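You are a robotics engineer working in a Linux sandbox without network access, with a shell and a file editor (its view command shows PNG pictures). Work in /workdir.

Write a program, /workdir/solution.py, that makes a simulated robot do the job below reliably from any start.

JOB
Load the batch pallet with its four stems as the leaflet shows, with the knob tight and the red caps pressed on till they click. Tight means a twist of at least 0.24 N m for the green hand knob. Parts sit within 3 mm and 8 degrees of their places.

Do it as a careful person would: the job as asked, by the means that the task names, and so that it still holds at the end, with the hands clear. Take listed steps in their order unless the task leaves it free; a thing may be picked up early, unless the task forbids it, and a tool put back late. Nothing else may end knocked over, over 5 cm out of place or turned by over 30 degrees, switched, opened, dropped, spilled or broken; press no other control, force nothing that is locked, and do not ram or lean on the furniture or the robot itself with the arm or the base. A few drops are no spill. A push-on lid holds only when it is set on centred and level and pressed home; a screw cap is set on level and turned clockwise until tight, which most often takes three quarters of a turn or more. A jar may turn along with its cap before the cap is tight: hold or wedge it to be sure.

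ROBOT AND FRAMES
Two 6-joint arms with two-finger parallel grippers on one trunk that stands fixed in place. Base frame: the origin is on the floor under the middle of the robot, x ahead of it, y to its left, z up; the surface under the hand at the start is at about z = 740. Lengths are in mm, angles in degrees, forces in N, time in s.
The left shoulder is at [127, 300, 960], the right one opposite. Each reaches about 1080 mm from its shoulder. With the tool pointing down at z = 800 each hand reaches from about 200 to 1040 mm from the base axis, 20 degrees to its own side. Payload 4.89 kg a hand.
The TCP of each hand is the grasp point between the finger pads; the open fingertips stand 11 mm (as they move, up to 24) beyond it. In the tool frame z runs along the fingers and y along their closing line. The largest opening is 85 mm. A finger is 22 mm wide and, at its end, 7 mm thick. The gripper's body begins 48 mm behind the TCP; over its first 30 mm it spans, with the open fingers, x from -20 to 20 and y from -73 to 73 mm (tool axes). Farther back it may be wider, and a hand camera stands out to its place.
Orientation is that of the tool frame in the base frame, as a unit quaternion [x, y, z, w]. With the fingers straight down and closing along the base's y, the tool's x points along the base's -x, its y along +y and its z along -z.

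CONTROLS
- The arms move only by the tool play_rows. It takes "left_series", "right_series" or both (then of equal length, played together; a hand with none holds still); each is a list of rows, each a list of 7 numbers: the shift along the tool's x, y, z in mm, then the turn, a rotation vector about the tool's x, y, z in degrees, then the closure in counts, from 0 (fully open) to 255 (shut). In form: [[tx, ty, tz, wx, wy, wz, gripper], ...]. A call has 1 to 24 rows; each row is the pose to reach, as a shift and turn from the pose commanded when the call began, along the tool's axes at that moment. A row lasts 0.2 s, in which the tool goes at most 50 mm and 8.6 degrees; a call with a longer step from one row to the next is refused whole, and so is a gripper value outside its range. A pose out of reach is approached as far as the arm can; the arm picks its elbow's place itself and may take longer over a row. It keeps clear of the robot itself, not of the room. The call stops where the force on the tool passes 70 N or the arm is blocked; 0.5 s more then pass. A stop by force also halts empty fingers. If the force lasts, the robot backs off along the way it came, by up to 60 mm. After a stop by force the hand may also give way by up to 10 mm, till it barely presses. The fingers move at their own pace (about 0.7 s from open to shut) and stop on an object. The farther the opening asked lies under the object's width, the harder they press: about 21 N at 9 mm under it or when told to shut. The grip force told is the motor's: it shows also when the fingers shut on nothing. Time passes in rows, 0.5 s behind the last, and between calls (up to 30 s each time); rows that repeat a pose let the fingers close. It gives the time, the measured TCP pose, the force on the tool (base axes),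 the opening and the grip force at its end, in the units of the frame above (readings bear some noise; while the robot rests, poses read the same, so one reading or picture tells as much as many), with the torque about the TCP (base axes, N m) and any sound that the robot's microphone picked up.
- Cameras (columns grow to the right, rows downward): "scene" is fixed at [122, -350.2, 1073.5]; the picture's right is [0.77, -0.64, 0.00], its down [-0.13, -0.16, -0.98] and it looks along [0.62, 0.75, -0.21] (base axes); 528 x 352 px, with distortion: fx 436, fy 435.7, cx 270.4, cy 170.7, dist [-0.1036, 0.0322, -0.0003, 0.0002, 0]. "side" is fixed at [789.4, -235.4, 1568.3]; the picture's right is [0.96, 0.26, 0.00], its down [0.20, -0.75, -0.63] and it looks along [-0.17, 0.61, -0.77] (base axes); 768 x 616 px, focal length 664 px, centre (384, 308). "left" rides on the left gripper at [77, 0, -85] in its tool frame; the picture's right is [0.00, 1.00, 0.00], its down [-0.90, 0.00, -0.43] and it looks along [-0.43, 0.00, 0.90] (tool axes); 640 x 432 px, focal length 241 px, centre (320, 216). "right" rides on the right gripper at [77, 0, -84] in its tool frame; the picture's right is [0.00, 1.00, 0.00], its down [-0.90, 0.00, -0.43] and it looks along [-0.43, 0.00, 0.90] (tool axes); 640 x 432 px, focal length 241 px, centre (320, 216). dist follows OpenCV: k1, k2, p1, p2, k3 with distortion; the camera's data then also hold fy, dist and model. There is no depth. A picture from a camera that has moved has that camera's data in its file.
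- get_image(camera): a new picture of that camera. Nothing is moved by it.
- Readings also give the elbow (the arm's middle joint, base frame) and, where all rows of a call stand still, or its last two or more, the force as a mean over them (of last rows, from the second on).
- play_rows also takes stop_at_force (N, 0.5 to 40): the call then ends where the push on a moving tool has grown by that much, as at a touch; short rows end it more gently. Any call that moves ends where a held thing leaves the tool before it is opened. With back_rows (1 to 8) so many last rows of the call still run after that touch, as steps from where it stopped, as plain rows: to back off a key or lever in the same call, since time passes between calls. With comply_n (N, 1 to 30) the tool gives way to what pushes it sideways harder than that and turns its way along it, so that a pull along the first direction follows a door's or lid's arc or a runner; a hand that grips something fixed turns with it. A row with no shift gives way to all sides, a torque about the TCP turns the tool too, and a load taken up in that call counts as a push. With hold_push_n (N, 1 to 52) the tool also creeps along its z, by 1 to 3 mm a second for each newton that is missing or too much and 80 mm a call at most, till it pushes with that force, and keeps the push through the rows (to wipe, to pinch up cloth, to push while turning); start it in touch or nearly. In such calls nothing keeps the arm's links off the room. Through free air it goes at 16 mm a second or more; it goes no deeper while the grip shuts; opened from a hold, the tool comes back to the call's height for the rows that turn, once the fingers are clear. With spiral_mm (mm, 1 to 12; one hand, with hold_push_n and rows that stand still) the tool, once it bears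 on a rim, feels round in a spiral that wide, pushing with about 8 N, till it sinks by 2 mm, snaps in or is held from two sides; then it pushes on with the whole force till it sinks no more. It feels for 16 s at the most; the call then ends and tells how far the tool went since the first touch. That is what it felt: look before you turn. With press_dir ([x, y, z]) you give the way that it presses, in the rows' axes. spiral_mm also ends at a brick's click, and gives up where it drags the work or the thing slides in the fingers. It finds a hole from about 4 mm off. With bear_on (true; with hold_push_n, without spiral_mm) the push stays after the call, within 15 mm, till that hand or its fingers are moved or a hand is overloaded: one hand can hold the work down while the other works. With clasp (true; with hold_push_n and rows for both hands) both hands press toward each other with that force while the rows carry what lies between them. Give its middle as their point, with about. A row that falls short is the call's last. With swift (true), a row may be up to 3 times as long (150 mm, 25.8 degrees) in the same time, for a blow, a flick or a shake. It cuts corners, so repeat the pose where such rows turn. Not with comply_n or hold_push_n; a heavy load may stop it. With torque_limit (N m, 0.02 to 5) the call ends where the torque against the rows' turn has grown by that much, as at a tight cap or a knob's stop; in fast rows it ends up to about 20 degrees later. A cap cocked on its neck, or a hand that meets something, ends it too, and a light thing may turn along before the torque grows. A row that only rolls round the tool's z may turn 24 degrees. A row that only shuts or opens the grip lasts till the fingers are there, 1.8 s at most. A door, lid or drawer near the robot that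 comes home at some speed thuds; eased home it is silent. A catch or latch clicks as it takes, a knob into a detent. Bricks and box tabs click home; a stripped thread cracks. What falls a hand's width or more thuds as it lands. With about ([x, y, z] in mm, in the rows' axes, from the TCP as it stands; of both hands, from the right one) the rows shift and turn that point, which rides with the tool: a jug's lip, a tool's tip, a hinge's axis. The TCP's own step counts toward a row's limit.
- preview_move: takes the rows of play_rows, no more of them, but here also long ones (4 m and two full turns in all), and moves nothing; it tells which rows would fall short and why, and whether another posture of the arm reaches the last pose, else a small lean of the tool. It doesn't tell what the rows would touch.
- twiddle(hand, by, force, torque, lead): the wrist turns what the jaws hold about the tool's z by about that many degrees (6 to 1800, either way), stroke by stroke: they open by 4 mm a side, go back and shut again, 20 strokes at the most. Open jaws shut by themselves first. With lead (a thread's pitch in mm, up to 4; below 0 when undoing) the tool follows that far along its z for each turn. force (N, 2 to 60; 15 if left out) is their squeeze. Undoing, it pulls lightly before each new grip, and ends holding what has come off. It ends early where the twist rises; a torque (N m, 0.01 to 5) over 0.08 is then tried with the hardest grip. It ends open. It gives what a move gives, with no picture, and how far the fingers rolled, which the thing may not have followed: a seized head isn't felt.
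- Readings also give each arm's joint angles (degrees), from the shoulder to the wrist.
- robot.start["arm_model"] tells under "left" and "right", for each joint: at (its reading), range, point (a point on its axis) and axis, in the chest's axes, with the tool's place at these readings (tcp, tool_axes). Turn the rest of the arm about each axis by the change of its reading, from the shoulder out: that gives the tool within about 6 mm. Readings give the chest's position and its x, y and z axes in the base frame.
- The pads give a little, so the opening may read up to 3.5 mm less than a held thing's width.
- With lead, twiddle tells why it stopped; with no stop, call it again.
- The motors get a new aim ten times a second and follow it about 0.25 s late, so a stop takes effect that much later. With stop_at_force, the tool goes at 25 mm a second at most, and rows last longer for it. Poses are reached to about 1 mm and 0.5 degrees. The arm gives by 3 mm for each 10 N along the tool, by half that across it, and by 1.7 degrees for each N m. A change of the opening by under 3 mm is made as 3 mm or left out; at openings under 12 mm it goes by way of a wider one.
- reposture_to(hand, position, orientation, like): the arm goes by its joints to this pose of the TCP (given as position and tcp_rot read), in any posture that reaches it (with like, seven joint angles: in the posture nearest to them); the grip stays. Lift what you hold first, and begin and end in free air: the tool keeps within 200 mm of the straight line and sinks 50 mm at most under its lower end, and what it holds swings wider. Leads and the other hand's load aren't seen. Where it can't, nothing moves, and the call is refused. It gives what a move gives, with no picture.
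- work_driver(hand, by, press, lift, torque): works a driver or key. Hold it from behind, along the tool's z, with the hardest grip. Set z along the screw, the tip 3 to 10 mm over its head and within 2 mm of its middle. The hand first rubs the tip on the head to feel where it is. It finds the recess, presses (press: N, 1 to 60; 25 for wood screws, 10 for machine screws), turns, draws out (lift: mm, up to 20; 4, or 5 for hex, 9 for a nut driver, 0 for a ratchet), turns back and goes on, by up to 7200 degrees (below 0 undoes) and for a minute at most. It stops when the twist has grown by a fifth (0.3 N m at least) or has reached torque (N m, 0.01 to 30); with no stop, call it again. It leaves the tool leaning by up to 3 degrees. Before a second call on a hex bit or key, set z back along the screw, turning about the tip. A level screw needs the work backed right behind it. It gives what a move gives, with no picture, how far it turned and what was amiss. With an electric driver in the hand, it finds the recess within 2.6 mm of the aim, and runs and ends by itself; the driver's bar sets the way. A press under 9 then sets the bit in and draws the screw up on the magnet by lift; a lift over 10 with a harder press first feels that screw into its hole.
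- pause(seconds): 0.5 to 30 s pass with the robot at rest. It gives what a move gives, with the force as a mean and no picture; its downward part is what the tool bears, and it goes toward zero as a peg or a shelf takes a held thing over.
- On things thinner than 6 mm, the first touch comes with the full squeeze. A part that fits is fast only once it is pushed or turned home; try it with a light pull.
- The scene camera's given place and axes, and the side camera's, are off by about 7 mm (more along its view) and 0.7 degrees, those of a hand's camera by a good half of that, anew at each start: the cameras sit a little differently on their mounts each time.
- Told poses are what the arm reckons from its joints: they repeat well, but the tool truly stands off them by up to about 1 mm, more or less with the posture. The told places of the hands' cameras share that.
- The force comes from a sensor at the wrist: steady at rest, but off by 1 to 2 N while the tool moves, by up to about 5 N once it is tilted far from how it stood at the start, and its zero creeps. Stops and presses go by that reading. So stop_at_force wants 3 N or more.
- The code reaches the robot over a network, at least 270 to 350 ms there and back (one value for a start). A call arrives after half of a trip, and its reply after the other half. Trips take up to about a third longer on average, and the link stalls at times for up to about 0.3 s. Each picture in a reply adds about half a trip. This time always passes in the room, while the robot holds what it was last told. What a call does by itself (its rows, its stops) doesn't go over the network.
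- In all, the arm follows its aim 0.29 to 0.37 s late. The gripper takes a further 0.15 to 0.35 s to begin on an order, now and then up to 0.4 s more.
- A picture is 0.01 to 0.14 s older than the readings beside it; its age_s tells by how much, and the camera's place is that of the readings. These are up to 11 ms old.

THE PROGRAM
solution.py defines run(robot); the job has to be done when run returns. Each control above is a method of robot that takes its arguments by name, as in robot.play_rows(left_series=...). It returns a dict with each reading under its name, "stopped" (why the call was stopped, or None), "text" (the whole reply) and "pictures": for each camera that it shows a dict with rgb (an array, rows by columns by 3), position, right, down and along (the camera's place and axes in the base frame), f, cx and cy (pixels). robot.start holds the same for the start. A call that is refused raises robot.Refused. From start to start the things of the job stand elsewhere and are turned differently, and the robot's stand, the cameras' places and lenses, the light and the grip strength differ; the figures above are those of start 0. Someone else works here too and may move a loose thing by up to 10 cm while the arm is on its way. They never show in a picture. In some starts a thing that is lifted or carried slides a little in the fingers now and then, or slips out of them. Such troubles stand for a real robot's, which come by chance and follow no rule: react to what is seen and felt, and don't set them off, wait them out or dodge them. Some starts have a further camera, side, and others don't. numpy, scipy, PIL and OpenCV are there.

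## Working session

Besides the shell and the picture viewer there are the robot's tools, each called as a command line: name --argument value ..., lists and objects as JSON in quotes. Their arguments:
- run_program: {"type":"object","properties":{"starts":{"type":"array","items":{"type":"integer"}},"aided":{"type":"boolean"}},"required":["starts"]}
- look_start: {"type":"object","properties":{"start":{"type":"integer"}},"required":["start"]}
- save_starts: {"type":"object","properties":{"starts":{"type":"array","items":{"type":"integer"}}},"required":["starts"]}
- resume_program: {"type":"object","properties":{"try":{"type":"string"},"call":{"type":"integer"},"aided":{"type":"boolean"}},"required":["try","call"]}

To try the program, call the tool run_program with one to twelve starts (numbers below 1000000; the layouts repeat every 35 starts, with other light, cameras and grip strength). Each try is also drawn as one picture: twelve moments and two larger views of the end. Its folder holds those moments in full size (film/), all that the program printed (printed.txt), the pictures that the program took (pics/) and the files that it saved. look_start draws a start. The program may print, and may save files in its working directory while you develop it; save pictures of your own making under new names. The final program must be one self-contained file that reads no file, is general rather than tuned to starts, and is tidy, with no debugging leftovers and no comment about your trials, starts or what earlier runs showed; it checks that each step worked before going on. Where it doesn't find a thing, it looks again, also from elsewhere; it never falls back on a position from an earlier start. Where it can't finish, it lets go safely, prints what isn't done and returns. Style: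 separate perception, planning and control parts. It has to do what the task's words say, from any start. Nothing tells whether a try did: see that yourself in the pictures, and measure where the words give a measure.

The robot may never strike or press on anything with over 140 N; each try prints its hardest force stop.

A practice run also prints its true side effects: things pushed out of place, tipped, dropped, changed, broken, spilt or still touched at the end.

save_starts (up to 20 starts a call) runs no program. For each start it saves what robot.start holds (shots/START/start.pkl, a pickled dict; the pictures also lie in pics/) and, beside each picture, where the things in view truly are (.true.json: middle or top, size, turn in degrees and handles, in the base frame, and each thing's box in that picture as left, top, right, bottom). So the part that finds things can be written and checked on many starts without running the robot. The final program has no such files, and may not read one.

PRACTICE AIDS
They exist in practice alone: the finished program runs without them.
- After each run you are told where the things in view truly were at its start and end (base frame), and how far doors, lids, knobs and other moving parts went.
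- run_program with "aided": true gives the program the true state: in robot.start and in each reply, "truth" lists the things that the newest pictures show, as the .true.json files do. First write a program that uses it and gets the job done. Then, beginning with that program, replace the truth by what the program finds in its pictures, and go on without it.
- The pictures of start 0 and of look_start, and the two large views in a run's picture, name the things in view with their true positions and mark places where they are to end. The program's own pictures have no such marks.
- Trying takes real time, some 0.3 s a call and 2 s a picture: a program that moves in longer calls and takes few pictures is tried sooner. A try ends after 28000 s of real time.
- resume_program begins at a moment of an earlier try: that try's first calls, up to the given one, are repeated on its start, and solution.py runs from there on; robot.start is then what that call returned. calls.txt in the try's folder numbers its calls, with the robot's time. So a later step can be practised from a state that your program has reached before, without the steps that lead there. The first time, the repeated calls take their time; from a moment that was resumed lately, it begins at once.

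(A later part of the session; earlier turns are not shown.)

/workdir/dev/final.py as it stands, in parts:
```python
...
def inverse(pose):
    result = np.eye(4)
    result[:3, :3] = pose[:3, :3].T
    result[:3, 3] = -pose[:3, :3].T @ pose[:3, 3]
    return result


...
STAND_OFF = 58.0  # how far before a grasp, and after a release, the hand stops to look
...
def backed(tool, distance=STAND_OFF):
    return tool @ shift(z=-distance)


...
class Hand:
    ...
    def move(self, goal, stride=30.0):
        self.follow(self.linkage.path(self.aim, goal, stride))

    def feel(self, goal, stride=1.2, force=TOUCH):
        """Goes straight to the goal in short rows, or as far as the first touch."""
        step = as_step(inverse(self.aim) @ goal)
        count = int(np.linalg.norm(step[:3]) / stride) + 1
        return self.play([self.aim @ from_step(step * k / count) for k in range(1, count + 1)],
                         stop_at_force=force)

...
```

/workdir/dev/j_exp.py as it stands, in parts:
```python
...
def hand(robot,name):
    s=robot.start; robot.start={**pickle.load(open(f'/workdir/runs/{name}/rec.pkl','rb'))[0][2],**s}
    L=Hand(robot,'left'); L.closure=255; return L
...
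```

View /workdir/dev/a.png

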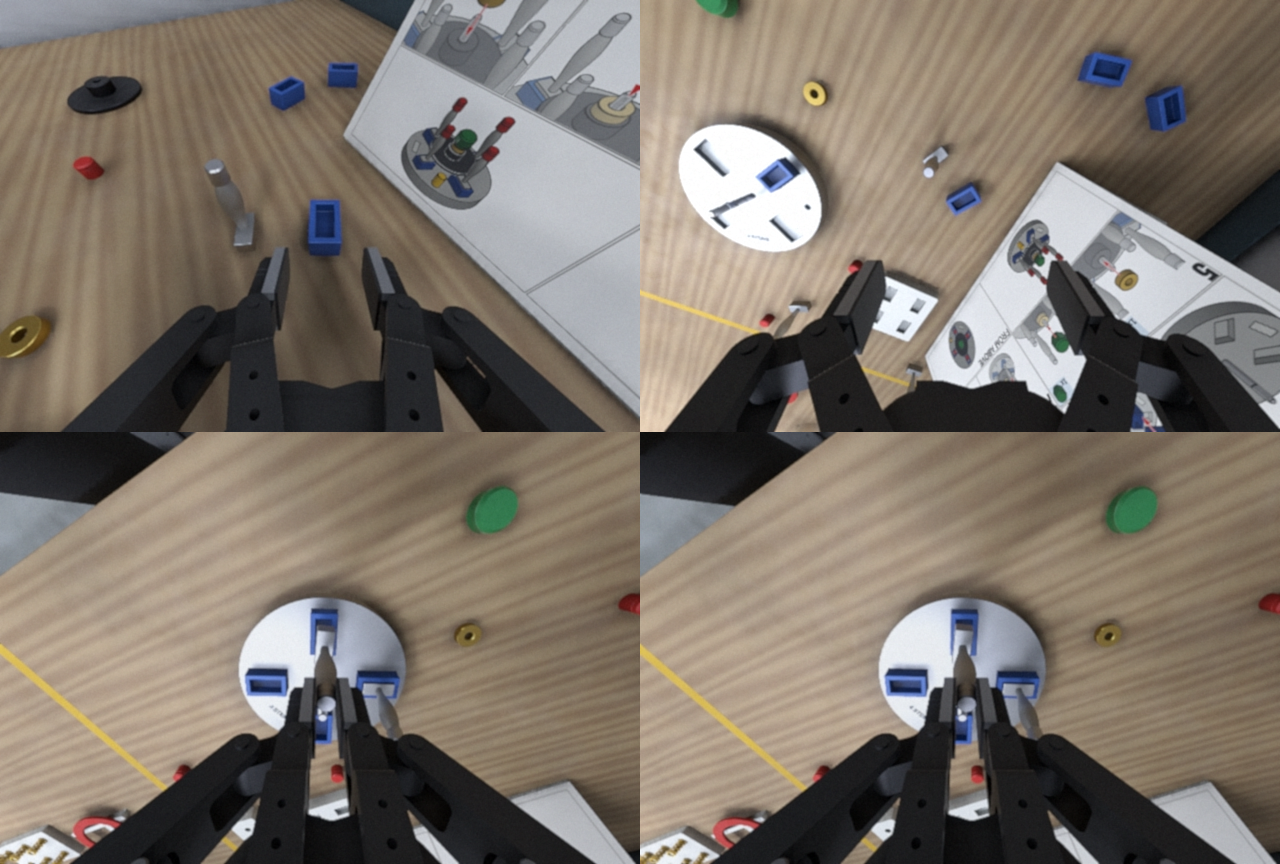

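```bash
cd /workdir; cat final.sh; wc -l src/*; grep -n "met something" -B40 -A20 src/e_job.py
```

```text
#!/bin/bash
# the final program: the sources without their log lines
cd /workdir
cat src/a_base.py src/b_see.py src/b2_find.py src/b3_track.py src/c_plan.py src/d_control.py src/e_job.py | grep -v '^ *dbg(' > ${1:-solution.py}
python3 -m py_compile ${1:-solution.py}
   372 src/a_base.py
   317 src/b2_find.py
   111 src/b3_track.py
   309 src/b_see.py
   412 src/c_plan.py
   118 src/d_control.py
   472 src/e_job.py
  2111 total
180-            dbg('pick', part.kind.name, part.middle, yaw_and_lean(grasp.tool_for(part.pose)), grasp.opening, grasp.direct)
181-            hand.open_to(grasp.opening)
182-            self.go(backed(grasp.tool_for(part.pose)))
183-            planned = part.pose
184-            if not track_part(scene, part, [self.look()]) or part not in scene.loose:
185-                self.forget(part)
186-            if scene.missing():
187-                raise Trouble("a part is no longer where it was")
188-            change = as_step(inverse(planned) @ part.pose)
189-            if np.linalg.norm(change[:3]) < 3 and np.linalg.norm(change[3:]) < 8:
190-                return self.take(part, grasp)
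191-            grasp = self.planner.grasp(part, seat)
192-        raise Trouble(f"the {part.kind.name} doesn't stay put")
193-
194-    def shove(self, part):
195-        """Pushes a part that the jaws can't get round into the open, to be found there anew."""
196-        hand, poses = self.hand, self.planner.shove(part)
197-        dbg('shove', part.kind.name, part.middle, poses and (poses[0][:3, 3], yaw_and_lean(poses[0]), poses[1][:3, 3]))
198-        if poses is None:
199-            self.forget(part)
200-            raise Trouble(f"there is no room to take the {part.kind.name}")
201-        first, last = poses
202-        hand.open_to(0)
203-        self.go(backed(first, 2 * HOVER))
204-        self.forget(part)
205-        if hand.feel(first, stride=4):
206-            hand.feel(last, stride=4, force=2 * TOUCH)
207-        dbg('shoved', hand.pose[:3, 3], hand.reply['stopped'], hand.reply['left_ft_force'])
208-        hand.move(backed(hand.aim))
209-
210-    def take(self, part, grasp):
211-        """From the stand-off, feels its way to the grasp and closes on the part."""
212-        hand, goal = self.hand, grasp.tool_for(part.pose)
213-        hand.move(backed(goal, STAND_OFF - 4))
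214-        hand.feel(goal, stride=4)
215-        if (inverse(hand.pose) @ goal)[2, 3] > 2:
216-            fingers = hand_shape(round(hand.gap)).skin
217-            tips = fingers[fingers[:, 2] > fingertip(hand.gap) - 5]
218-            self.scene.floor.mark(apply(hand.pose, tips), self.scene.table)
219-            self.forget(part)
220:            raise Trouble(f"the fingers met something on the way to the {part.kind.name}")
221-        hand.open_to(0)
222-        hand.clicked = False
223-        dbg('grip', hand.gap, hand.reply['left_gripper_force'], hand.reply['left_ft_force'])
224-        if abs(hand.gap - grasp.width) > 3.5:
225-            self.forget(part)
226-            raise Trouble(f"the fingers got no proper hold of the {part.kind.name}")
227-        view = hand.look()
228-        x, _, z = (inverse(view.tool) @ goal)[:3, 3]
229-        held = shift(x, 0, z) @ grasp.held
230-        seen = pose_in_hand(self.scene, part, held, view, lifted=False)
231-        self.load, self.grasp = part, replace(grasp, held=held if seen is None else seen)
232-
233-    def check_load(self, view):
234-        """Finds how the load lies in the fingers now, and tells whether that could be seen."""
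235-        if self.hand.gap < self.grasp.width - 4:
236-            raise Trouble(f"the {self.load.kind.name} is no longer in the fingers")
237-        held = pose_in_hand(self.scene, self.load, self.grasp.held, view, lifted=True)
238-        if held is not None:
239-            self.grasp = replace(self.grasp, held=held)
240-            self.carry_along()
--
262-        if hand.feel(raised(goal, 6), stride=4):
263-            hand.feel(raised(goal, -12))
264-        dbg('down at', hand.pose[2, 3] - goal[2, 3])
265-        self.carry_along()
266-        self.let_go()
267-        self.go(raised(hand.aim, 30))
268-        self.forget(part)
269-        self.study(part.kind, part.middle)
270-
271-    def line_up(self, seat):
272-        """Looks at the seat and at the load."""
273-        view = self.look()
274-        if not track_assembly(self.scene, [view]):
275-            raise Trouble("the pallet is no longer where it was")
276-        if seat.base:
277-            sits_right(self.scene, seat.base, [view])
278-        if not self.check_load(view):
279-            raise Trouble(f"the {self.load.kind.name} doesn't lie in the fingers as it should")
280-
281-    def insert(self, seat):
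282-        """Brings the load over its seat and feels it in."""
283-        scene, hand, part = self.scene, self.hand, self.load
284-        place = self.planner.onto_seat(part, self.grasp, seat)
285-        if place is None:
286-            return self.set_down()
287-        spin = inverse(scene.pose_of(seat)) @ place
288-
289-        def tool_for(local):
290-            return self.grasp.tool_for(scene.pose_of(seat) @ local @ spin)
291-
292-        def height():
293-            return (inverse(scene.pose_of(seat)) @ hand.pose @ self.grasp.held)[2, 3]
294-
295-        dbg('insert', part.kind.name, yaw_and_lean(tool_for(np.eye(4))))
296-        self.go(tool_for(shift(z=seat.way_in + HOVER)), land=False)
297-        if height() > seat.way_in + HOVER + 8:
298-            self.line_up(seat)
299-            hand.move(tool_for(shift(z=height())))
300-        for attempt in range(2):
301-            if not hand.feel(tool_for(shift(z=seat.way_in + HOVER)), stride=4):
302:                raise Trouble(f"the {part.kind.name} met something over its seat")
303-            self.line_up(seat)
304-            if seat.kind is STEM:
305-                corners = self.planner.corners(part, self.grasp, seat, spin)
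306-                self.enter_by_corner(tool_for, seat.way_in, corners[attempt % len(corners)])
307-            else:
308-                hand.move(tool_for(shift(z=seat.way_in + 2)))
309-                hand.feel(tool_for(shift(z=-5)))
310-                dbg('peck', height(), hand.reply['left_ft_force'], hand.reply.get('heard'))
311-                if height() > seat.way_in - 2.5:
312-                    hand.press(8, spiral_mm=3)
313-                elif height() > 1.8 and seat.kind not in (KNOB, CAP):
314-                    hand.press(10)
315-            dbg('height', height())
316-            if -3 < height() < (seat.way_in - 2.5 if seat.kind in (KNOB, CAP) else 2.5):
317-                part.pose = hand.pose @ self.grasp.held
318-                return self.enter(seat, part)
319-            hand.move(raised(hand.aim, seat.way_in + 3 - height()))
320-        raise Trouble(f"the {part.kind.name} didn't go into its seat")
321-
322-    def enter_by_corner(self, tool_for, rim, corner):
```

```bash
cd /workdir; cat src/d_control.py
```

```text
# =================================================================================================
# Control: the hand's moves
# =================================================================================================

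TOUCH = 4.0  # the push at which a feeling move ends
GIVE = 0.3  # mm by which the arm yields to each newton


class Trouble(Exception):
    """A step did not work out."""


class Hand:
    """One hand. It keeps track of the commanded pose, since rows are relative to that."""

    def __init__(self, robot, side):
        self.robot, self.side = robot, side
        self.linkage, self.camera = Linkage(robot.start, side), Camera()
        self.reply, self.bias, self.closure, self.looks = robot.start, np.zeros(3), 0.0, 0
        self.aim, self.clicked = self.pose, False

    @property
    def pose(self):
        """The tool's measured pose."""
        pose = shift(*(self.reply[self.side + "_position"] + self.bias))
        pose[:3, :3] = Rotation.from_quat(self.reply[self.side + "_tcp_rot"]).as_matrix()
        return pose

    @property
    def gap(self):
        return self.reply[self.side + "_finger_gap"]

    def note(self, reply, aim=None):
        """Takes in a reply; where the tool isn't at the aim, its measured pose becomes the aim."""
        self.reply = reply
        self.clicked |= any(sound in str(reply.get("heard")) for sound in ("snap", "click"))
        miss = None if aim is None else as_step(inverse(aim) @ self.pose)
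        if miss is None or np.linalg.norm(miss[:3]) > 1.6 or np.linalg.norm(miss[3:]) > 0.7:
            aim, self.looks = self.pose, 0
        self.aim = aim
        if "left the tool" in (reply["stopped"] or ""):
            raise Trouble("the part slipped out of the fingers")

    def play(self, poses, **options):
        """Plays rows through the poses and tells whether they ran to their end."""
        stations = []
        for last, pose in zip([self.aim] + poses, poses):
            step = as_step(inverse(last) @ pose)
            count = int(max(np.linalg.norm(step[:3]) / 44, np.linalg.norm(step[3:]) / 8.2)) + 1
            stations += [last @ from_step(step * k / count) for k in range(1, count + 1)]
        while stations:
            step = as_step(inverse(self.aim) @ stations[0])
            if np.linalg.norm(step[:3]) > 49 or np.linalg.norm(step[3:]) > 8.5:
                return self.play(stations, **options)
            batch, stations = stations[:20], stations[20:]
            rows = [[*as_step(inverse(self.aim) @ pose).tolist(), self.closure] for pose in batch]
            reply = self.robot.play_rows(**{self.side + "_series": rows}, **options)
            self.note(reply, None if reply["stopped"] or "hold_push_n" in options else batch[-1])
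            if reply["stopped"]:
                return False
        return True

    def follow(self, poses):
        """Moves through free air."""
        for way in (poses, poses[-1:]):
            if not self.play(way):
                raise Trouble(f"a move was stopped: {self.reply['stopped']}")
            if np.linalg.norm(self.pose[:3, 3] - poses[-1][:3, 3]) < 4:
                return
        raise Trouble("the arm fell short of a pose")

    def move(self, goal, stride=30.0):
        self.follow(self.linkage.path(self.aim, goal, stride))

    def feel(self, goal, stride=1.2, force=TOUCH):
        """Goes straight to the goal in short rows, or as far as the first touch."""
        step = as_step(inverse(self.aim) @ goal)
        count = int(np.linalg.norm(step[:3]) / stride) + 1
        return self.play([self.aim @ from_step(step * k / count) for k in range(1, count + 1)],
                         stop_at_force=force)

    def press(self, force, **options):
        """Pushes straight down with this force, and eases off again."""
        down = (-self.aim[2, :3]).tolist()
        self.play([self.aim] * 8, hold_push_n=force, press_dir=down, **options)
        dbg('press', force, self.reply['stopped'], self.reply.get('heard'), self.pose[:3, 3], self.reply['left_ft_force'])
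        reached = self.aim
        self.aim = raised(reached, -GIVE * max(self.reply[self.side + "_ft_force"][2], 0))
        self.play([reached])
        dbg('eased', self.pose[:3, 3], self.reply['left_ft_force'])

    def lifts(self):
        """Pulls lightly upward, and tells whether what the jaws hold came along."""
        level = self.pose[2, 3]
        self.feel(raised(self.aim, 9), stride=0.7, force=2 * TOUCH)
        return self.pose[2, 3] > level + 2.5

    def open_to(self, gap):
        self.closure = float(np.clip(round(255 * (1 - gap / 85)), 0, 255))
        self.play([self.aim])

    def twiddle(self, angle, **options):
        """Turns what the jaws hold and ends open; tells whether the twist rose to the torque."""
        self.note(self.robot.twiddle(hand=self.side, by=angle, **options))
        self.closure = float(np.clip(round(255 * (1 - self.gap / 85)), 0, 255))
        return "torque asked" in (self.reply["stopped"] or "")

    def look(self):
        """Takes a picture. Its pose is steadier than the readings, and so corrects them."""
        picture = self.robot.get_image(camera=self.side)["pictures"][self.side]
        view = View(picture, self.camera, self.gap)
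        self.bias += 0.5 * (view.tool[:3, 3] - self.pose[:3, 3])
        miss = as_step(inverse(self.aim) @ view.tool)
        self.looks += 1
        self.aim = self.aim @ from_step(miss * max(1 / self.looks, 0.3))
        return view
```

```bash
cd /workdir; sed -n 1,178p src/e_job.py
```

```text
# =================================================================================================
# The job
# =================================================================================================

PARKED = tool_pose((430, -400, 1100))  # where the right hand waits, out of the way
SHELF_VIEWS = [tool_pose((560, 400, 1060), 60, (15, 25)), tool_pose((450, 370, 1060), 45, (15, 15)),
               tool_pose((350, 330, 1060), 45, (15, 15)), tool_pose((420, 300, 1090), 30, (15, 25)),
               tool_pose((540, 330, 1090), 40, (15, 30))]
SURVEY_ROWS, SURVEY_COLUMNS = (430, 640, 850), (50, 290, 530, 770)
HOVER = 15.0  # how high over the mouth of its seat a part is lined up
KNOB_TORQUES = 6 * [0.34] + 3 * [0.29]  # N m, over the 0.24 asked for; less where the fingers slip
KNOB_PITCH = 1.25
CAP_PUSHES = (23.0, 30.0)  # on a cap that is held by its sides
TIP_PUSH = 38.0  # with the fingertips on a cap's top
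MOST_STEPS = 24  # for one seat


class Stuck(Exception):
    """The job can't go on."""


class Job:
    """Works through the seats in their order, and looks again whenever a step goes wrong."""

    def __init__(self, robot):
        self.robot, self.hand, self.scene = robot, Hand(robot, "left"), Scene()
        self.planner = Planner(self.hand.linkage, self.scene)
        self.load = self.grasp = None  # the part in the hand, and how it is held
        self.clues = []  # the places where parts were last seen before they went missing
        self.first_views = []  # the survey of the station as it was at the beginning

    # ---- Moving and looking

    def go(self, goal, land=True):
        """Takes the hand over all that is in the way to the goal, or only to high above it."""
        self.carry_along()
        route = self.planner.route(self.hand.aim, goal, self.hand.gap, self.load)
        if route is None:
            raise Trouble("there is no clear way")
        self.hand.follow(route if land else route[:-1])

    def carry_along(self):
        if self.load:
            self.load.pose = self.hand.aim @ self.grasp.held

    def look(self):
        view = self.hand.look()
        self.carry_along()
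        self.clues += drop_vanished(self.scene, view, self.load)
        return view

    def views_of(self, point, distance, yaws, slant=0.0):
        """Views of the point with the hand turned so, as far as they can be had."""
        views = []
        for yaw in yaws:
            pose = self.planner.viewpoint(np.asarray(point), distance, yaw, slant)
            if pose is not None and self.planner.route(self.hand.aim, pose, self.hand.gap):
                self.go(pose)
                if not self.load and self.hand.closure:
                    self.hand.open_to(85)
                views.append(self.look())
        return views

    # ---- Finding things

    def prepare(self):
        """Finds the shelf, the pallet and the parts, and calibrates the camera on the pallet."""
        scene, hand = self.scene, self.hand
        Hand(self.robot, "right").move(PARKED)
        views = []
        for pose in SHELF_VIEWS:
            if scene.shelf is None:
                hand.move(pose)
                views.append(hand.look())
                scene.shelf = find_shelf(views[-3:]) if len(views) >= 3 else None
        for yaw in (0, 90, -90):
            views = self.survey(yaw)
            scene.pallet = find_pallet(views, scene.table)
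            if scene.pallet:
                close = self.views_of(scene.pallet.middle - 18 * UP, NEAR, (-90, 0, 90))
                if calibrate(scene.pallet, close, views):
                    self.search(views + close)
                    self.first_views = views
                    return
                scene.pallet = None
        raise Stuck("the pallet was not found")

    def survey(self, yaw):
        """Views of the whole station, from the front on, so that its back is known in time."""
        views = []
        for row, x in enumerate(SURVEY_ROWS):
            for y in SURVEY_COLUMNS[::(-1) ** row]:
                views += self.views_of((x, y, self.scene.table), FAR, [yaw])
            if row and views:
                self.hand.camera.wood = wood_tint(views, self.scene.table)
                self.scene.floor = Floor(views, self.scene.table, self.scene.things)
        for view, earlier in product(views, self.first_views):
            if abs(as_step(inverse(earlier.tool) @ view.tool)).max() < 4:
                view.compare(earlier)
        return views

    def study(self, kind, point):
        """Views the point closely from all round, and adds a part found there, however it lies."""
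        scene = self.scene
        views = self.views_of(point, CLOSE, (-135, -45, 45, 135), slant=20)
        if views:
            part, match = identify_closely(kind, point, views, scene)
            if is_there(part, match, views, scene.things) and not scene.crowds(part):
                scene.loose.append(part)

    def examine(self, views, fallen):
        """Finds missing parts in the views, and studies those in doubt or that may have fallen."""
        scene, known = self.scene, list(self.scene.loose)
        doubts = find_parts(scene, views) if views else []
        for part in [part for part in scene.loose if part not in known]:
            if fallen or tilt_of(part.pose) > 10:
                scene.loose.remove(part)
                self.study(part.kind, part.middle)
        for kind, point in doubts:
            if scene.missing()[kind]:
                self.study(kind, point)

    def search(self, overview=()):
        """Looks for the missing parts: near where they were last seen, then all over."""
        scene = self.scene
        while self.clues and scene.missing():
            x, y, _ = self.clues.pop()
            self.examine(self.views_of((x, y, scene.table), FAR, (-60, 0, 60)), fallen=True)
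        for yaw in (0, 90, -90):
            if scene.missing():
                views = overview if overview and not yaw else self.survey(yaw)
                scene.floor = Floor(views, scene.table, scene.things)
                self.examine(views, fallen=not overview)
                scene.floor = Floor(views, scene.table, scene.things)
        self.clues = []
        dbg('loose', [(t.kind.name, t.middle.round().tolist(), round(tilt_of(t.pose))) for t in scene.loose][-2:])
        if scene.missing():
            raise Stuck("not found: " + ", ".join(kind.name for kind in scene.missing()))
        for seat, part in product(scene.seats, list(scene.loose)):
            free = not seat.part and (not seat.base or seat.base.part)
            if free and part.kind is seat.kind and in_seat(scene, seat, part.pose):
                self.enter(seat, part)

    def inspect(self):
        """Views the pallet from three sides, and gives up the seats whose parts don't sit right."""
        scene = self.scene
        views = self.views_of(scene.pallet.middle, NEAR + 40, (-80, 0, 80))
        if not views or not track_assembly(scene, views):
            if not (refind_assembly(scene, views) or refind_assembly(scene, self.survey(0))):
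                raise Stuck("the pallet was lost from sight")
            views = self.views_of(scene.pallet.middle, NEAR + 40, (-80, 0, 80))
            track_assembly(scene, views)
        for seat in scene.seats:
            if seat.part and ((seat.base and not seat.base.part)
                              or sits_right(scene, seat, views) is False):
                self.clues.append(seat.part.middle)
                seat.part, seat.done = None, False

    def forget(self, part):
        if part in self.scene.loose:
            self.scene.loose.remove(part)
            self.clues.append(part.middle)

    def enter(self, seat, part):
        self.scene.loose.remove(part)
        seat.part = part
        part.pose = placed(*part.pose[:2, 3], self.scene.pose_of(seat)[2, 3], part.yaw)

    # ---- Taking and putting

    def pick(self, seat):
        """Takes a part for the seat."""
        scene, hand = self.scene, self.hand
        part, grasp = self.planner.choice(seat)
        for _ in range(3):
            if grasp is None:
```

```bash
cd /workdir; sed -n 232,262p src/e_job.py; echo ...; sed -n 320,480p src/e_job.py
```

```text
    def check_load(self, view):
        """Finds how the load lies in the fingers now, and tells whether that could be seen."""
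        if self.hand.gap < self.grasp.width - 4:
            raise Trouble(f"the {self.load.kind.name} is no longer in the fingers")
        held = pose_in_hand(self.scene, self.load, self.grasp.held, view, lifted=True)
        if held is not None:
            self.grasp = replace(self.grasp, held=held)
            self.carry_along()
        return held is not None

    def let_go(self):
        self.hand.open_to(self.grasp.width + RELEASE)
        self.load = None
        self.hand.move(backed(self.hand.aim))

    def set_down(self):
        """Puts the load on a roomy place on the table, to be taken anew."""
        hand, part, planner = self.hand, self.load, self.planner
        place = planner.onto_table(part, self.grasp, drops=(0, 2, 4))
        if place is None:
            hanging = replace(self.grasp, rest=FINGERS_DOWN @ self.grasp.held)
            place = planner.onto_table(part, hanging, drops=(0, 4, 12))
        if place is None:
            raise Trouble(f"there is no room to set the {part.kind.name} down")
        dbg('set down', place[:3, 3], tilt_of(place))
        self.go(raised(self.grasp.tool_for(place), HOVER), land=False)
        self.check_load(self.look())
        goal = self.grasp.tool_for(place)
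        hand.move(raised(goal, hand.aim[2, 3] - goal[2, 3]))
        if hand.feel(raised(goal, 6), stride=4):
...
        raise Trouble(f"the {part.kind.name} didn't go into its seat")

    def enter_by_corner(self, tool_for, rim, corner):
        """Dips a corner of the stem's foot in, slides it to the walls and rights it as it sinks."""
        hand = self.hand
        above = tool_for(tipped(corner, -2, rim + 2))
        hand.move(above)
        hand.feel(tool_for(tipped(corner, -2, rim - 5)))
        level = rim + 2 + hand.pose[2, 3] - above[2, 3]
        hand.follow([tool_for(tipped(corner, aside, level + 0.2)) for aside in (-1, 0, 1)])
        dbg('corner', corner, level, hand.reply['left_ft_force'])
        if hand.play([tool_for(tipped(corner, *station)) for station in
                      np.linspace((1, level, 1), (0.4, rim - 5.5, 0), 9)[1:]], stop_at_force=7):
            hand.feel(tool_for(shift(z=-4)))

    # ---- Fastening

    def tighten(self, seat):
        """Screws the knob down till it has stood the torque in two grips running."""
        hand, stood = self.hand, 0
        for torque in KNOB_TORQUES:
            stood = stood + 1 if hand.twiddle(720, force=20, torque=torque, lead=KNOB_PITCH) else 0
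            dbg('twiddle', hand.reply['stopped'], hand.reply.get('fingers rolled'), (inverse(self.scene.pose_of(seat)) @ hand.pose @ self.grasp.held)[:3, 3], yaw_and_lean(hand.pose), hand.gap, hand.reply.get('heard'))
            if stood > 1 and hand.reply["fingers rolled"] < 30:
                return
            hand.open_to(self.grasp.width + RELEASE)
            x, y, _ = self.scene.pose_of(seat)[:3, 3]
            hand.move(tool_pose((x, y, hand.aim[2, 3]), 0))
            hand.open_to(0)
            if abs(hand.gap - self.grasp.width) > 3.5:
                raise Trouble("the knob is not between the fingers")
        raise Trouble("the knob didn't get tight")

    def click(self, seat):
        """Presses the cap on: by its sides and, if they slip, with the fingertips from above.

        Where no click is heard, a light pull tells whether it is fast all the same.
        """
        hand = self.hand
        for force in CAP_PUSHES:
            if not hand.clicked:
                hand.press(force)
        fast = hand.clicked or not hand.lifts()
        dbg('fast', fast, hand.pose[:3, 3], hand.reply['left_ft_force'], hand.reply.get('heard'))
        self.let_go()
        if not fast:
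            hand.open_to(0)
            top = apply(self.scene.pose_of(seat), (0, 0, CAP.shape.skin[:, 2].max() + fingertip(0)))
            tool = tool_pose(top, yaw_and_lean(hand.aim)[0])
            self.go(raised(tool, HOVER))
            hand.feel(raised(tool, -2))
            hand.press(TIP_PUSH)
            hand.move(backed(tool, STAND_OFF - HOVER))
            hand.open_to(self.grasp.width + RELEASE)
            if not hand.clicked:
                raise Trouble("the cap didn't click")

    # ---- The steps

    def serve(self, seat):
        """Takes the seat one step toward being done."""
        if self.load and (seat.part or self.load.kind is not seat.kind):
            return self.set_down()
        if not seat.part:
            if not self.load:
                self.pick(seat)
            if self.load and self.grasp.direct:
                self.insert(seat)
            elif self.load:
                self.set_down()
        elif seat.kind in (KNOB, CAP):
            grasp = self.planner.grasp(seat.part, seat)
            if grasp is None:
                raise Trouble(f"there is no room to take hold of the {seat.kind.name}")
            self.hand.open_to(grasp.opening)
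            self.go(backed(grasp.tool_for(seat.part.pose)))
            self.take(seat.part, grasp)
        else:
            seat.done = True
        if seat.part and self.load:
            self.load = None
            if seat.kind is CAP:
                self.click(seat)
            else:
                if seat.kind is KNOB:
                    self.tighten(seat)
                self.let_go()
            seat.done = True
            views = [self.look()]
            if not (track_assembly(self.scene, views) and sits_right(self.scene, seat, views)):
                self.inspect()

    def recover(self):
        """Gets clear after a trouble and takes stock; a load is then set down and taken anew."""
        hand = self.hand
        if self.load and hand.gap < self.grasp.width - 4:
            self.carry_along()
            self.forget(self.load)
            self.load = None
        elif self.load:
            self.grasp = replace(self.grasp, direct=False)
        else:
            if hand.closure == 255:
                hand.open_to(hand.gap + RELEASE)
            if hand.aim[2, 3] < self.scene.table + 140:
                hand.move(backed(hand.aim, 40))
        self.inspect()

    def work(self):
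        scene, steps, inspected, troubled = self.scene, Counter(), False, False
        while not inspected:
            seat = next((seat for seat in scene.seats if not seat.done), None)
            steps[seat] += 1
            if steps[seat] > MOST_STEPS:
                raise Stuck("a step keeps failing")
            try:
                if not self.first_views:
                    self.prepare()
                elif troubled:
                    troubled = False
                    self.recover()
                elif scene.missing() and not self.load:
                    self.search()
                elif seat:
                    self.serve(seat)
                else:
                    self.inspect()
                    inspected = all(seat.done for seat in scene.seats)
            except (Trouble, self.robot.Refused) as trouble:
                print(f"Looking again: {trouble}.")
                dbg('TROUBLE', trouble)
                troubled = True

    def withdraw(self):
        """Lets go of any load on the table and lifts the hand clear."""
        if self.load:
            self.set_down()
        self.go(raised(self.hand.aim, max(self.scene.table + 240 - self.hand.aim[2, 3], 0)))


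def run(robot):
    job = Job(robot)
    try:
        job.work()
    except Stuck as reason:
        print(f"Stopped: {reason}.")
    try:
        job.withdraw()
    except (Trouble, robot.Refused) as reason:
        print(f"The hand stays where it is: {reason}.")
    left = Counter(seat.kind.name for seat in job.scene.seats if not seat.done)
    print("Not done: " + ", ".join(f"{count} x {name}" for name, count in left.items()) if left
          else "The pallet is loaded.")
```

```bash
cd /workdir; cp -r src dev/src_032; python3 - <<'E'
p='src/e_job.py'
s=open(p).read()
a='''        hand.move(backed(goal, STAND_OFF - 4))
        hand.feel(goal, stride=4)
        if (inverse(hand.pose) @ goal)[2, 3] > 2:
'''
b='''        hand.move(backed(goal, STAND_OFF - 4))
        if hand.feel(goal, stride=4) and (inverse(hand.pose) @ goal)[2, 3] > 2:
            hand.feel(goal)  # short of the goal, yet nothing was felt
        if (inverse(hand.pose) @ goal)[2, 3] > 2:
'''
assert s.count(a)==1
open(p,'w').write(s.replace(a,b))
E
./final.sh dev/final.py
python3 - <<'E'
import ast,re,collections
src=open('/workdir/dev/final.py').read()
t=ast.parse(src)
words=collections.Counter(re.findall(r'[A-Za-z_]\w*',src))
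# names defined once, never used
for n in ast.walk(t):
    if isinstance(n,(ast.FunctionDef,ast.ClassDef)) and words[n.name]==1: print('unused def',n.name)
    if isinstance(n,(ast.Import,ast.ImportFrom)):
        for a in n.names:
            nm=(a.asname or a.name).split('.')[0]
            if words[nm]==1: print('unused import',nm)
    if isinstance(n,ast.Name) and isinstance(n.ctx,ast.Store) and words[n.id]==1: print('unused name',n.id,n.lineno)
    if isinstance(n,ast.Attribute) and isinstance(n.ctx,ast.Store) and words[n.attr]==1: print('unused attr',n.attr,n.lineno)
    if isinstance(n,ast.FunctionDef):
        loads={m.id for m in ast.walk(n) if isinstance(m,ast.Name) and isinstance(m.ctx,ast.Load)}
        for a in n.args.args+n.args.kwonlyargs:
            if a.arg not in loads and a.arg!='self': print('unused arg',n.name,a.arg)
        for m in ast.walk(n):
            if isinstance(m,ast.Name) and isinstance(m.ctx,ast.Store) and m.id not in loads and m.id!='_': print('unused local',n.name,m.id,m.lineno)
print(len(src.splitlines()), max(map(len,src.splitlines())))
E
grep -n -i -E "dbg|open\(|pickle|start [0-9]|trial|TODO|debug|imwrite|truth" dev/final.py
```

```text
unused def run
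unused arg edges eye
2083 100
```

```bash
cd /workdir; cat src/a_base.py
```

```text
"""Load the batch pallet as its leaflet shows.

The left hand does the work and finds everything with its own camera. Lengths are in mm, angles
in degrees and forces in N. A pose is a 4 x 4 matrix, in the robot's base frame unless said
otherwise. The file has five parts: geometry, perception, planning, control and the job itself.
"""
from collections import Counter
from dataclasses import dataclass, replace
from functools import cached_property, lru_cache
from itertools import combinations, product

import cv2
import numpy as np
from scipy.spatial.transform import Rotation

# =================================================================================================
# Geometry: poses, and the shapes of the parts and of the hand
# =================================================================================================

UP = np.array([0.0, 0.0, 1.0])


def shift(x=0.0, y=0.0, z=0.0):
    pose = np.eye(4)
    pose[:3, 3] = x, y, z
    return pose


def turn(x=0.0, y=0.0, z=0.0):
    """The pose that turns by a rotation vector."""
    pose = np.eye(4)
    pose[:3, :3] = cv2.Rodrigues(np.radians([x, y, z]))[0]
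    return pose


def inverse(pose):
    result = np.eye(4)
    result[:3, :3] = pose[:3, :3].T
    result[:3, 3] = -pose[:3, :3].T @ pose[:3, 3]
    return result


def apply(pose, points):
    return np.asarray(points, float) @ pose[:3, :3].T + pose[:3, 3]


def as_step(pose):
    """A pose as six numbers: its shift and its rotation vector."""
    return np.r_[pose[:3, 3], Rotation.from_matrix(pose[:3, :3]).as_rotvec(degrees=True)]


def from_step(step):
    return shift(*step[:3]) @ turn(*step[3:])


def placed(x, y, z, yaw=0.0):
    return shift(x, y, z) @ turn(z=yaw)


def turned_about(point, rotation):
    return shift(*point) @ rotation @ shift(*-np.asarray(point))


def bearing(vector):
    """The vector's direction as seen from above."""
    return np.degrees(np.arctan2(vector[1], vector[0]))


def heading(angle):
    """The level unit vector with this bearing."""
    return np.array([np.cos(np.radians(angle)), np.sin(np.radians(angle)), 0.0])


def wrapped(angle, period=360.0):
    return (angle + period / 2) % period - period / 2


def tilt_of(pose):
    """The angle between the pose's z axis and the vertical."""
    return np.degrees(np.arccos(np.clip(pose[2, 2], -1, 1)))


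def apart(a, b):
    """The level distance between two points."""
    return float(np.hypot(a[0] - b[0], a[1] - b[1]))


def spaced(a, b, spacing):
    """Values or points from a to b, both included, at most so far apart."""
    return np.linspace(a, b, int(np.ceil(np.linalg.norm(np.subtract(b, a)) / spacing)) + 1)


def segment(a, b, spacing, trim=0.0):
    """Points along a straight edge, and their tangents."""
    a, b = np.asarray(a, float), np.asarray(b, float)
    length = np.linalg.norm(b - a)
    count = max(1, round((length - 2 * trim) / spacing))
    along = trim + (np.arange(count) + 0.5) / count * (length - 2 * trim)
    tangent = (b - a) / length
    return a + along[:, None] * tangent, np.tile(tangent, (count, 1))


def ring(radius, z, spacing):
    """Points round a level circle, and their tangents."""
    count = 4 * max(3, round(np.pi / 2 * radius / spacing))
    angle = np.arange(count) * 2 * np.pi / count
    cos, sin, zero = np.cos(angle), np.sin(angle), np.zeros(count)
    return np.c_[radius * cos, radius * sin, zero + z], np.c_[-sin, cos, zero]


class Block:
    """A box on its own z axis. A hollow one is cut out of the solids and shows only its mouth."""

    def __init__(self, length, width, bottom, top, pose=np.eye(4), hollow=False):
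        self.half = np.array([length, width]) / 2
        self.bottom, self.top, self.pose, self.hollow = bottom, top, pose, hollow

    def depth(self, points):
        x, y, z = np.moveaxis(points, -1, 0)
        return np.minimum(np.minimum(self.half[0] - abs(x), self.half[1] - abs(y)),
                          np.minimum(z - self.bottom, np.inf if self.hollow else self.top - z))

    def skin(self, spacing):
        corners = self.half * [(1, 1), (-1, 1), (-1, -1), (1, -1)]
        for z in spaced(self.bottom, self.top, spacing):
            for a, b in zip(corners, np.roll(corners, 1, axis=0)):
                yield spaced((*a, z), (*b, z), spacing)

    def edges(self, eye, spacing):
        corners = self.half * [(1, 1), (-1, 1), (-1, -1), (1, -1)]
        for a, b in zip(corners, np.roll(corners, 1, axis=0)):
            yield segment((*a, self.top), (*b, self.top), spacing, 1.0)
            if not self.hollow:
                yield segment((*a, self.bottom), (*b, self.bottom), spacing, 1.0)
                yield segment((*a, self.bottom), (*a, self.top), spacing, 1.0)


class Lathe:
    """A turned body, given by (radius, z) pairs from the bottom up; rims are its sharp rings."""

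    def __init__(self, profile, rims=None, pose=np.eye(4), hollow=False):
        self.profile = np.array(profile, float)
        self.rims = range(len(profile)) if rims is None else rims
        self.pose, self.hollow = pose, hollow

    def depth(self, points):
        x, y, z = np.moveaxis(points, -1, 0)
        radii, heights = self.profile.T
        return np.minimum(np.interp(z, heights, radii) - np.hypot(x, y),
                          np.minimum(z - heights[0], np.inf if self.hollow else heights[-1] - z))

    def skin(self, spacing):
        radii, heights = self.profile.T
        for z in spaced(heights[0], heights[-1], spacing):
            yield ring(np.interp(z, heights, radii), z, spacing)[0]
        for radius in np.arange(radii[-1] - 2 * spacing, 0, -2 * spacing):
            yield ring(radius, heights[-1], 2 * spacing)[0]

    def edges(self, eye, spacing):
        if self.hollow:
            yield ring(*self.profile[-1], spacing)
            return
        for index, (radius, z) in enumerate(self.profile):
            if index in self.rims or (index == len(self.profile) - 1 and eye[2] < z):
                yield ring(radius, z, spacing)
        reach, side = max(np.hypot(*eye[:2]), 1e-6), bearing(eye)
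        for (r0, z0), (r1, z1) in zip(self.profile, self.profile[1:]):
            grazing = (r0 + (r1 - r0) * (eye[2] - z0) / (z1 - z0)) / reach
            if abs(grazing) < 0.95 and z1 - z0 > 2.5:
                for sign in (1, -1):
                    out = heading(side + sign * np.degrees(np.arccos(grazing)))
                    yield segment(r0 * out + z0 * UP, r1 * out + z1 * UP, spacing, 0.3)


class Shape:
    """A body made of pieces. A part's frame has its origin under its middle and z upward.

    Each piece gives the depth of points in it, points on its skin, and its edges from an eye.
    """

    # The stations along a line of sight at which it is tested.
    RAY = np.r_[np.arange(0.5, 6, 0.75), np.arange(6, 30, 2.0), np.arange(30, 450, 4.0)]

    def __init__(self, *pieces):
        self.pieces = pieces
        self.solids = [apply(piece.pose, np.vstack(list(piece.skin(4.0))))
                       for piece in pieces if not piece.hollow]
        self.skin = np.vstack(self.solids)
        self.middle = (self.skin.min(axis=0) + self.skin.max(axis=0)) / 2
        self.radius = np.linalg.norm(self.skin - self.middle, axis=1).max() + 2

    def depth(self, points):
        """How deep the points lie in the body; below zero outside."""
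        solid = np.full(points.shape[:-1], -np.inf)
        for piece in self.pieces:
            depth = piece.depth(apply(inverse(piece.pose), points))
            solid = np.minimum(solid, -depth) if piece.hollow else np.maximum(solid, depth)
        return solid

    def hides(self, points, eye, slack=0.12):
        """Tells which of the points the body hides from the eye."""
        length = np.linalg.norm(eye - points, axis=1)
        toward = (eye - points) / length[:, None]
        closest = np.einsum("ij,ij->i", self.middle - points, toward)
        miss = np.sum((self.middle - points) ** 2, axis=1) - closest ** 2
        near = (miss[:, None] + (self.RAY - closest[:, None]) ** 2 < self.radius ** 2)
        ray, step = np.nonzero(near & (self.RAY < length[:, None]))
        hidden = np.zeros(len(points), bool)
        hidden[ray[self.depth(points[ray] + self.RAY[step, None] * toward[ray]) > slack]] = True
        return hidden

    def edges(self, eye, spacing):
        """The edge points that can be seen from the eye, and their tangents."""
        points, tangents = [], []
        for piece in self.pieces:
            for spots, ways in piece.edges(apply(inverse(piece.pose), eye), spacing):
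                points.append(apply(piece.pose, spots))
                tangents.append(ways @ piece.pose[:3, :3].T)
        points, tangents = np.vstack(points), np.vstack(tangents)
        seen = ~self.hides(points, eye)
        return points[seen], tangents[seen]


def fingertip(gap):
    """How far the fingertips stand beyond the TCP at this opening."""
    return np.sqrt(57.5 ** 2 - (gap / 2 - 5.5) ** 2) - 33.0


def link(a, b, width, thickness):
    """A bar of the finger linkage between two (y, z) joints."""
    length = np.hypot(b[0] - a[0], b[1] - a[1])
    pose = shift(0, *a) @ turn(x=-np.degrees(np.arctan2(b[0] - a[0], b[1] - a[1])))
    return Block(width, thickness, -thickness / 2, length + thickness / 2, pose)


@lru_cache(maxsize=None)
def hand_shape(gap):
    """The fingers, their linkage and the palm in the tool frame, at an opening in whole mm."""
    half, tip = gap / 2, fingertip(gap)
    elbow = np.array([55.2, -63.5]) + gap / 85 * np.array([6.9, -23.8])
    pieces = [Block(40, 84, -102, -66), Block(34, 56, -66, -50)]
    for side in (1, -1):
        mirror = np.array([side, 1])
        knuckle = mirror * (half + 25.7, tip - 51)
        pieces += [Block(22, 7.5, tip - 38, tip, shift(y=side * (half + 3.75))),
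                   Block(16, 5, tip - 38, tip - 11, shift(y=side * (half + 10))),
                   link(mirror * (half + 8, tip - 30), knuckle, 27, 11),
                   link(mirror * (13.2, -77.5), mirror * (half + 7.7, tip - 44.5), 39, 12),
                   link(knuckle, mirror * elbow, 30, 12),
                   link(mirror * elbow, mirror * (30.6, -83.5), 30, 12)]
    return Shape(*pieces)


FINGERS_DOWN = turn(y=180)
PAD_HALF_WIDTH = 11.0
CAMERA_MOUNT = shift(77, 0, -85) @ turn(y=-25.5) @ turn(z=90)
HAND_BODY = Shape(Lathe([(40, -245), (40, -100)]), Block(20, 34, -122, -82, shift(x=-44)),
                  Block(34, 34, -32, 6, CAMERA_MOUNT), Block(40, 16, -125, -100, shift(x=55)))


@dataclass(frozen=True, eq=False)
class Grip:
    """A stretch of a part's axis that the pads can hold; floor is the lowest they may reach."""
    width: float
    low: float
    high: float
    sides: tuple = tuple(range(0, 360, 15))  # turns of the closing line from the part's y axis
    floor: float = 1.0


@dataclass(frozen=True, eq=False)
class Kind:
    """A kind of part. Its first grip is the one by which it goes onto the pallet."""
    name: str
    colour: str
    shape: Shape
    grips: tuple = ()
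    tumbles: tuple = ()  # the turns from upright into the other ways in which it can rest
    oblong: bool = False
    proof: float = 0.95  # the evidence, from edges and colour, that tells it from look-alikes


# The parts' own dimensions. Where they stand is always found from pictures.
PALLET_TOP, PALLET_RADIUS, POST_TOP = 22.0, 85.0, 79.0
POCKETS = [turn(z=90 * k) @ shift(55, 0, PALLET_TOP) for k in range(4)]
PEG_HOLE = turn(z=-45) @ shift(68, 0, PALLET_TOP)
ON_SIDE, ON_END, ON_HEAD = turn(x=90), turn(y=90), turn(y=180)

PALLET = Kind("pallet", "grey", Shape(
    Lathe([(PALLET_RADIUS, 0), (PALLET_RADIUS, PALLET_TOP)], rims=[1]),
    *[Block(40.5, 24.5, -8, 0, pocket, hollow=True) for pocket in POCKETS],
    Lathe([(4.0, -14), (4.0, 0)], pose=PEG_HOLE, hollow=True),
    Lathe([(3.85, PALLET_TOP), (3.85, POST_TOP - 0.8)], rims=[1])))
NEST = Kind("nest", "blue", Shape(
    Block(39.7, 23.7, 0.3, 21.7), Block(30.7, 14.7, 12, 21.7, hollow=True)),
    (Grip(24, 10.5, 21.7, (0, 180), floor=10), Grip(40, 8, 21.7, (90, 270))),
    (ON_SIDE, ON_END, ON_HEAD), oblong=True)
STEM = Kind("stem", "grey", Shape(
    Block(29.4, 13.3, 0.2, 12.8),
    Lathe([(3.05, 12.8), (4, 25), (5.85, 35), (7.3, 45), (7.55, 53), (6.4, 60), (4.5, 68)],
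          rims=[]),
    Lathe([(6.0, 68), (5.6, 78.8), (4.8, 80)], rims=[0, 2])),
    (Grip(12, 66.5, 79), Grip(29.5, 2, 12.8, (90, 270)), Grip(13.3, 2, 12.8, (0, 180)),
     Grip(15, 43, 56)),
    (turn(x=89), turn(y=97.7)), oblong=True, proof=0.8)
DISC = Kind("disc", "black", Shape(
    Lathe([(43.8, 0.5), (43.8, 5.8)]), Lathe([(15, 5.8), (15, 19.8)], rims=[1]),
    Lathe([(4.3, -1), (4.3, 19.8)], hollow=True)),
    (Grip(30, 8, 19.8, floor=7.5),))
WASHER = Kind("washer", "yellow", Shape(
    Lathe([(11.85, 0.4), (11.85, 7.7)]), Lathe([(4.5, -1), (4.5, 7.7)], hollow=True),
    Lathe([(4.5, -4), (4.5, -0.4)], pose=ON_HEAD, hollow=True)),
    (Grip(24, 1.5, 7.7),), (ON_END,))
KNOB = Kind("knob", "green", Shape(
    Lathe([(10, 0), (10, 6.4)], rims=[0]), Lathe([(15.9, 6.4), (15.9, 18.5), (13.5, 22.2)]),
    Lathe([(4.3, -12), (4.3, 0)], pose=ON_HEAD, hollow=True)),
    (Grip(32, 8, 18.5),), (ON_END, ON_HEAD))
CAP = Kind("cap", "red", Shape(
    Lathe([(8.5, 0.6), (8.5, 15.5), (7.1, 17)], rims=[0, 1]),
    Lathe([(6.2, -12), (6.2, -0.6)], pose=ON_HEAD, hollow=True)),
    (Grip(17, 4, 15.5),), (ON_END, ON_HEAD), proof=1.08)
PEG = Kind("peg", "yellow", Shape(
    Lathe([(3.7, 0.8), (3.7, 15)], rims=[0]),
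    Lathe([(8.9, 15), (8.9, 34.6), (8.2, 35.7)], rims=[0, 2])),
    (Grip(18, 21, 34.6),), (ON_END, ON_HEAD))


@dataclass(eq=False)
class Thing:
    """A part, or the pallet, and where it is."""
    kind: Kind
    pose: np.ndarray

    @property
    def shape(self):
        return self.kind.shape

    @property
    def middle(self):
        return apply(self.pose, self.shape.middle)

    @property
    def yaw(self):
        return bearing(self.pose[:3, 0])


def resting(kind, rotation, point):
    """The pose of a part that is turned so and rests on the point, with its middle over it."""
    x, y, _ = apply(rotation, kind.shape.middle)
    z = apply(rotation, kind.shape.skin)[:, 2].min()
    return shift(*np.subtract(point, (x, y, z))) @ rotation


@dataclass(eq=False)
class Seat:
    """A part's place in the pallet's frame, and the part once it is there."""
    kind: Kind
    pose: np.ndarray
    way_in: float  # how far the part sinks from where it first meets its seat
    base: "Seat" = None  # the seat whose part it goes into or onto
    part: Thing = None
    done: bool = False  # whether the part is fastened, if need be, and was seen to sit right


def leaflet_seats():
    """The seats in the leaflet's order: nests, stems, disc, washer, knob, caps and peg."""
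    nests = [Seat(NEST, pocket @ shift(z=-8), 8) for pocket in POCKETS]
    stems = [Seat(STEM, nest.pose @ shift(z=11.7), 10.3, nest) for nest in nests]
    clamp = [Seat(kind, shift(z=height), POST_TOP - height)
             for kind, height in ((DISC, 38.3), (WASHER, 58.3), (KNOB, 66.3))]
    caps = [Seat(CAP, stem.pose @ shift(z=68), 12, stem) for stem in stems]
    return nests + stems + clamp + caps + [Seat(PEG, PEG_HOLE @ shift(z=-14.3), 14.3)]
```

```bash
cd /workdir; ./final.sh; md5sum solution.py; tail -3 solution.py
```

```text
198f2fcbbcbe4539c131c07269928dca  solution.py
    left = Counter(seat.kind.name for seat in job.scene.seats if not seat.done)
    print("Not done: " + ", ".join(f"{count} x {name}" for name, count in left.items()) if left
          else "The pallet is loaded.")
```

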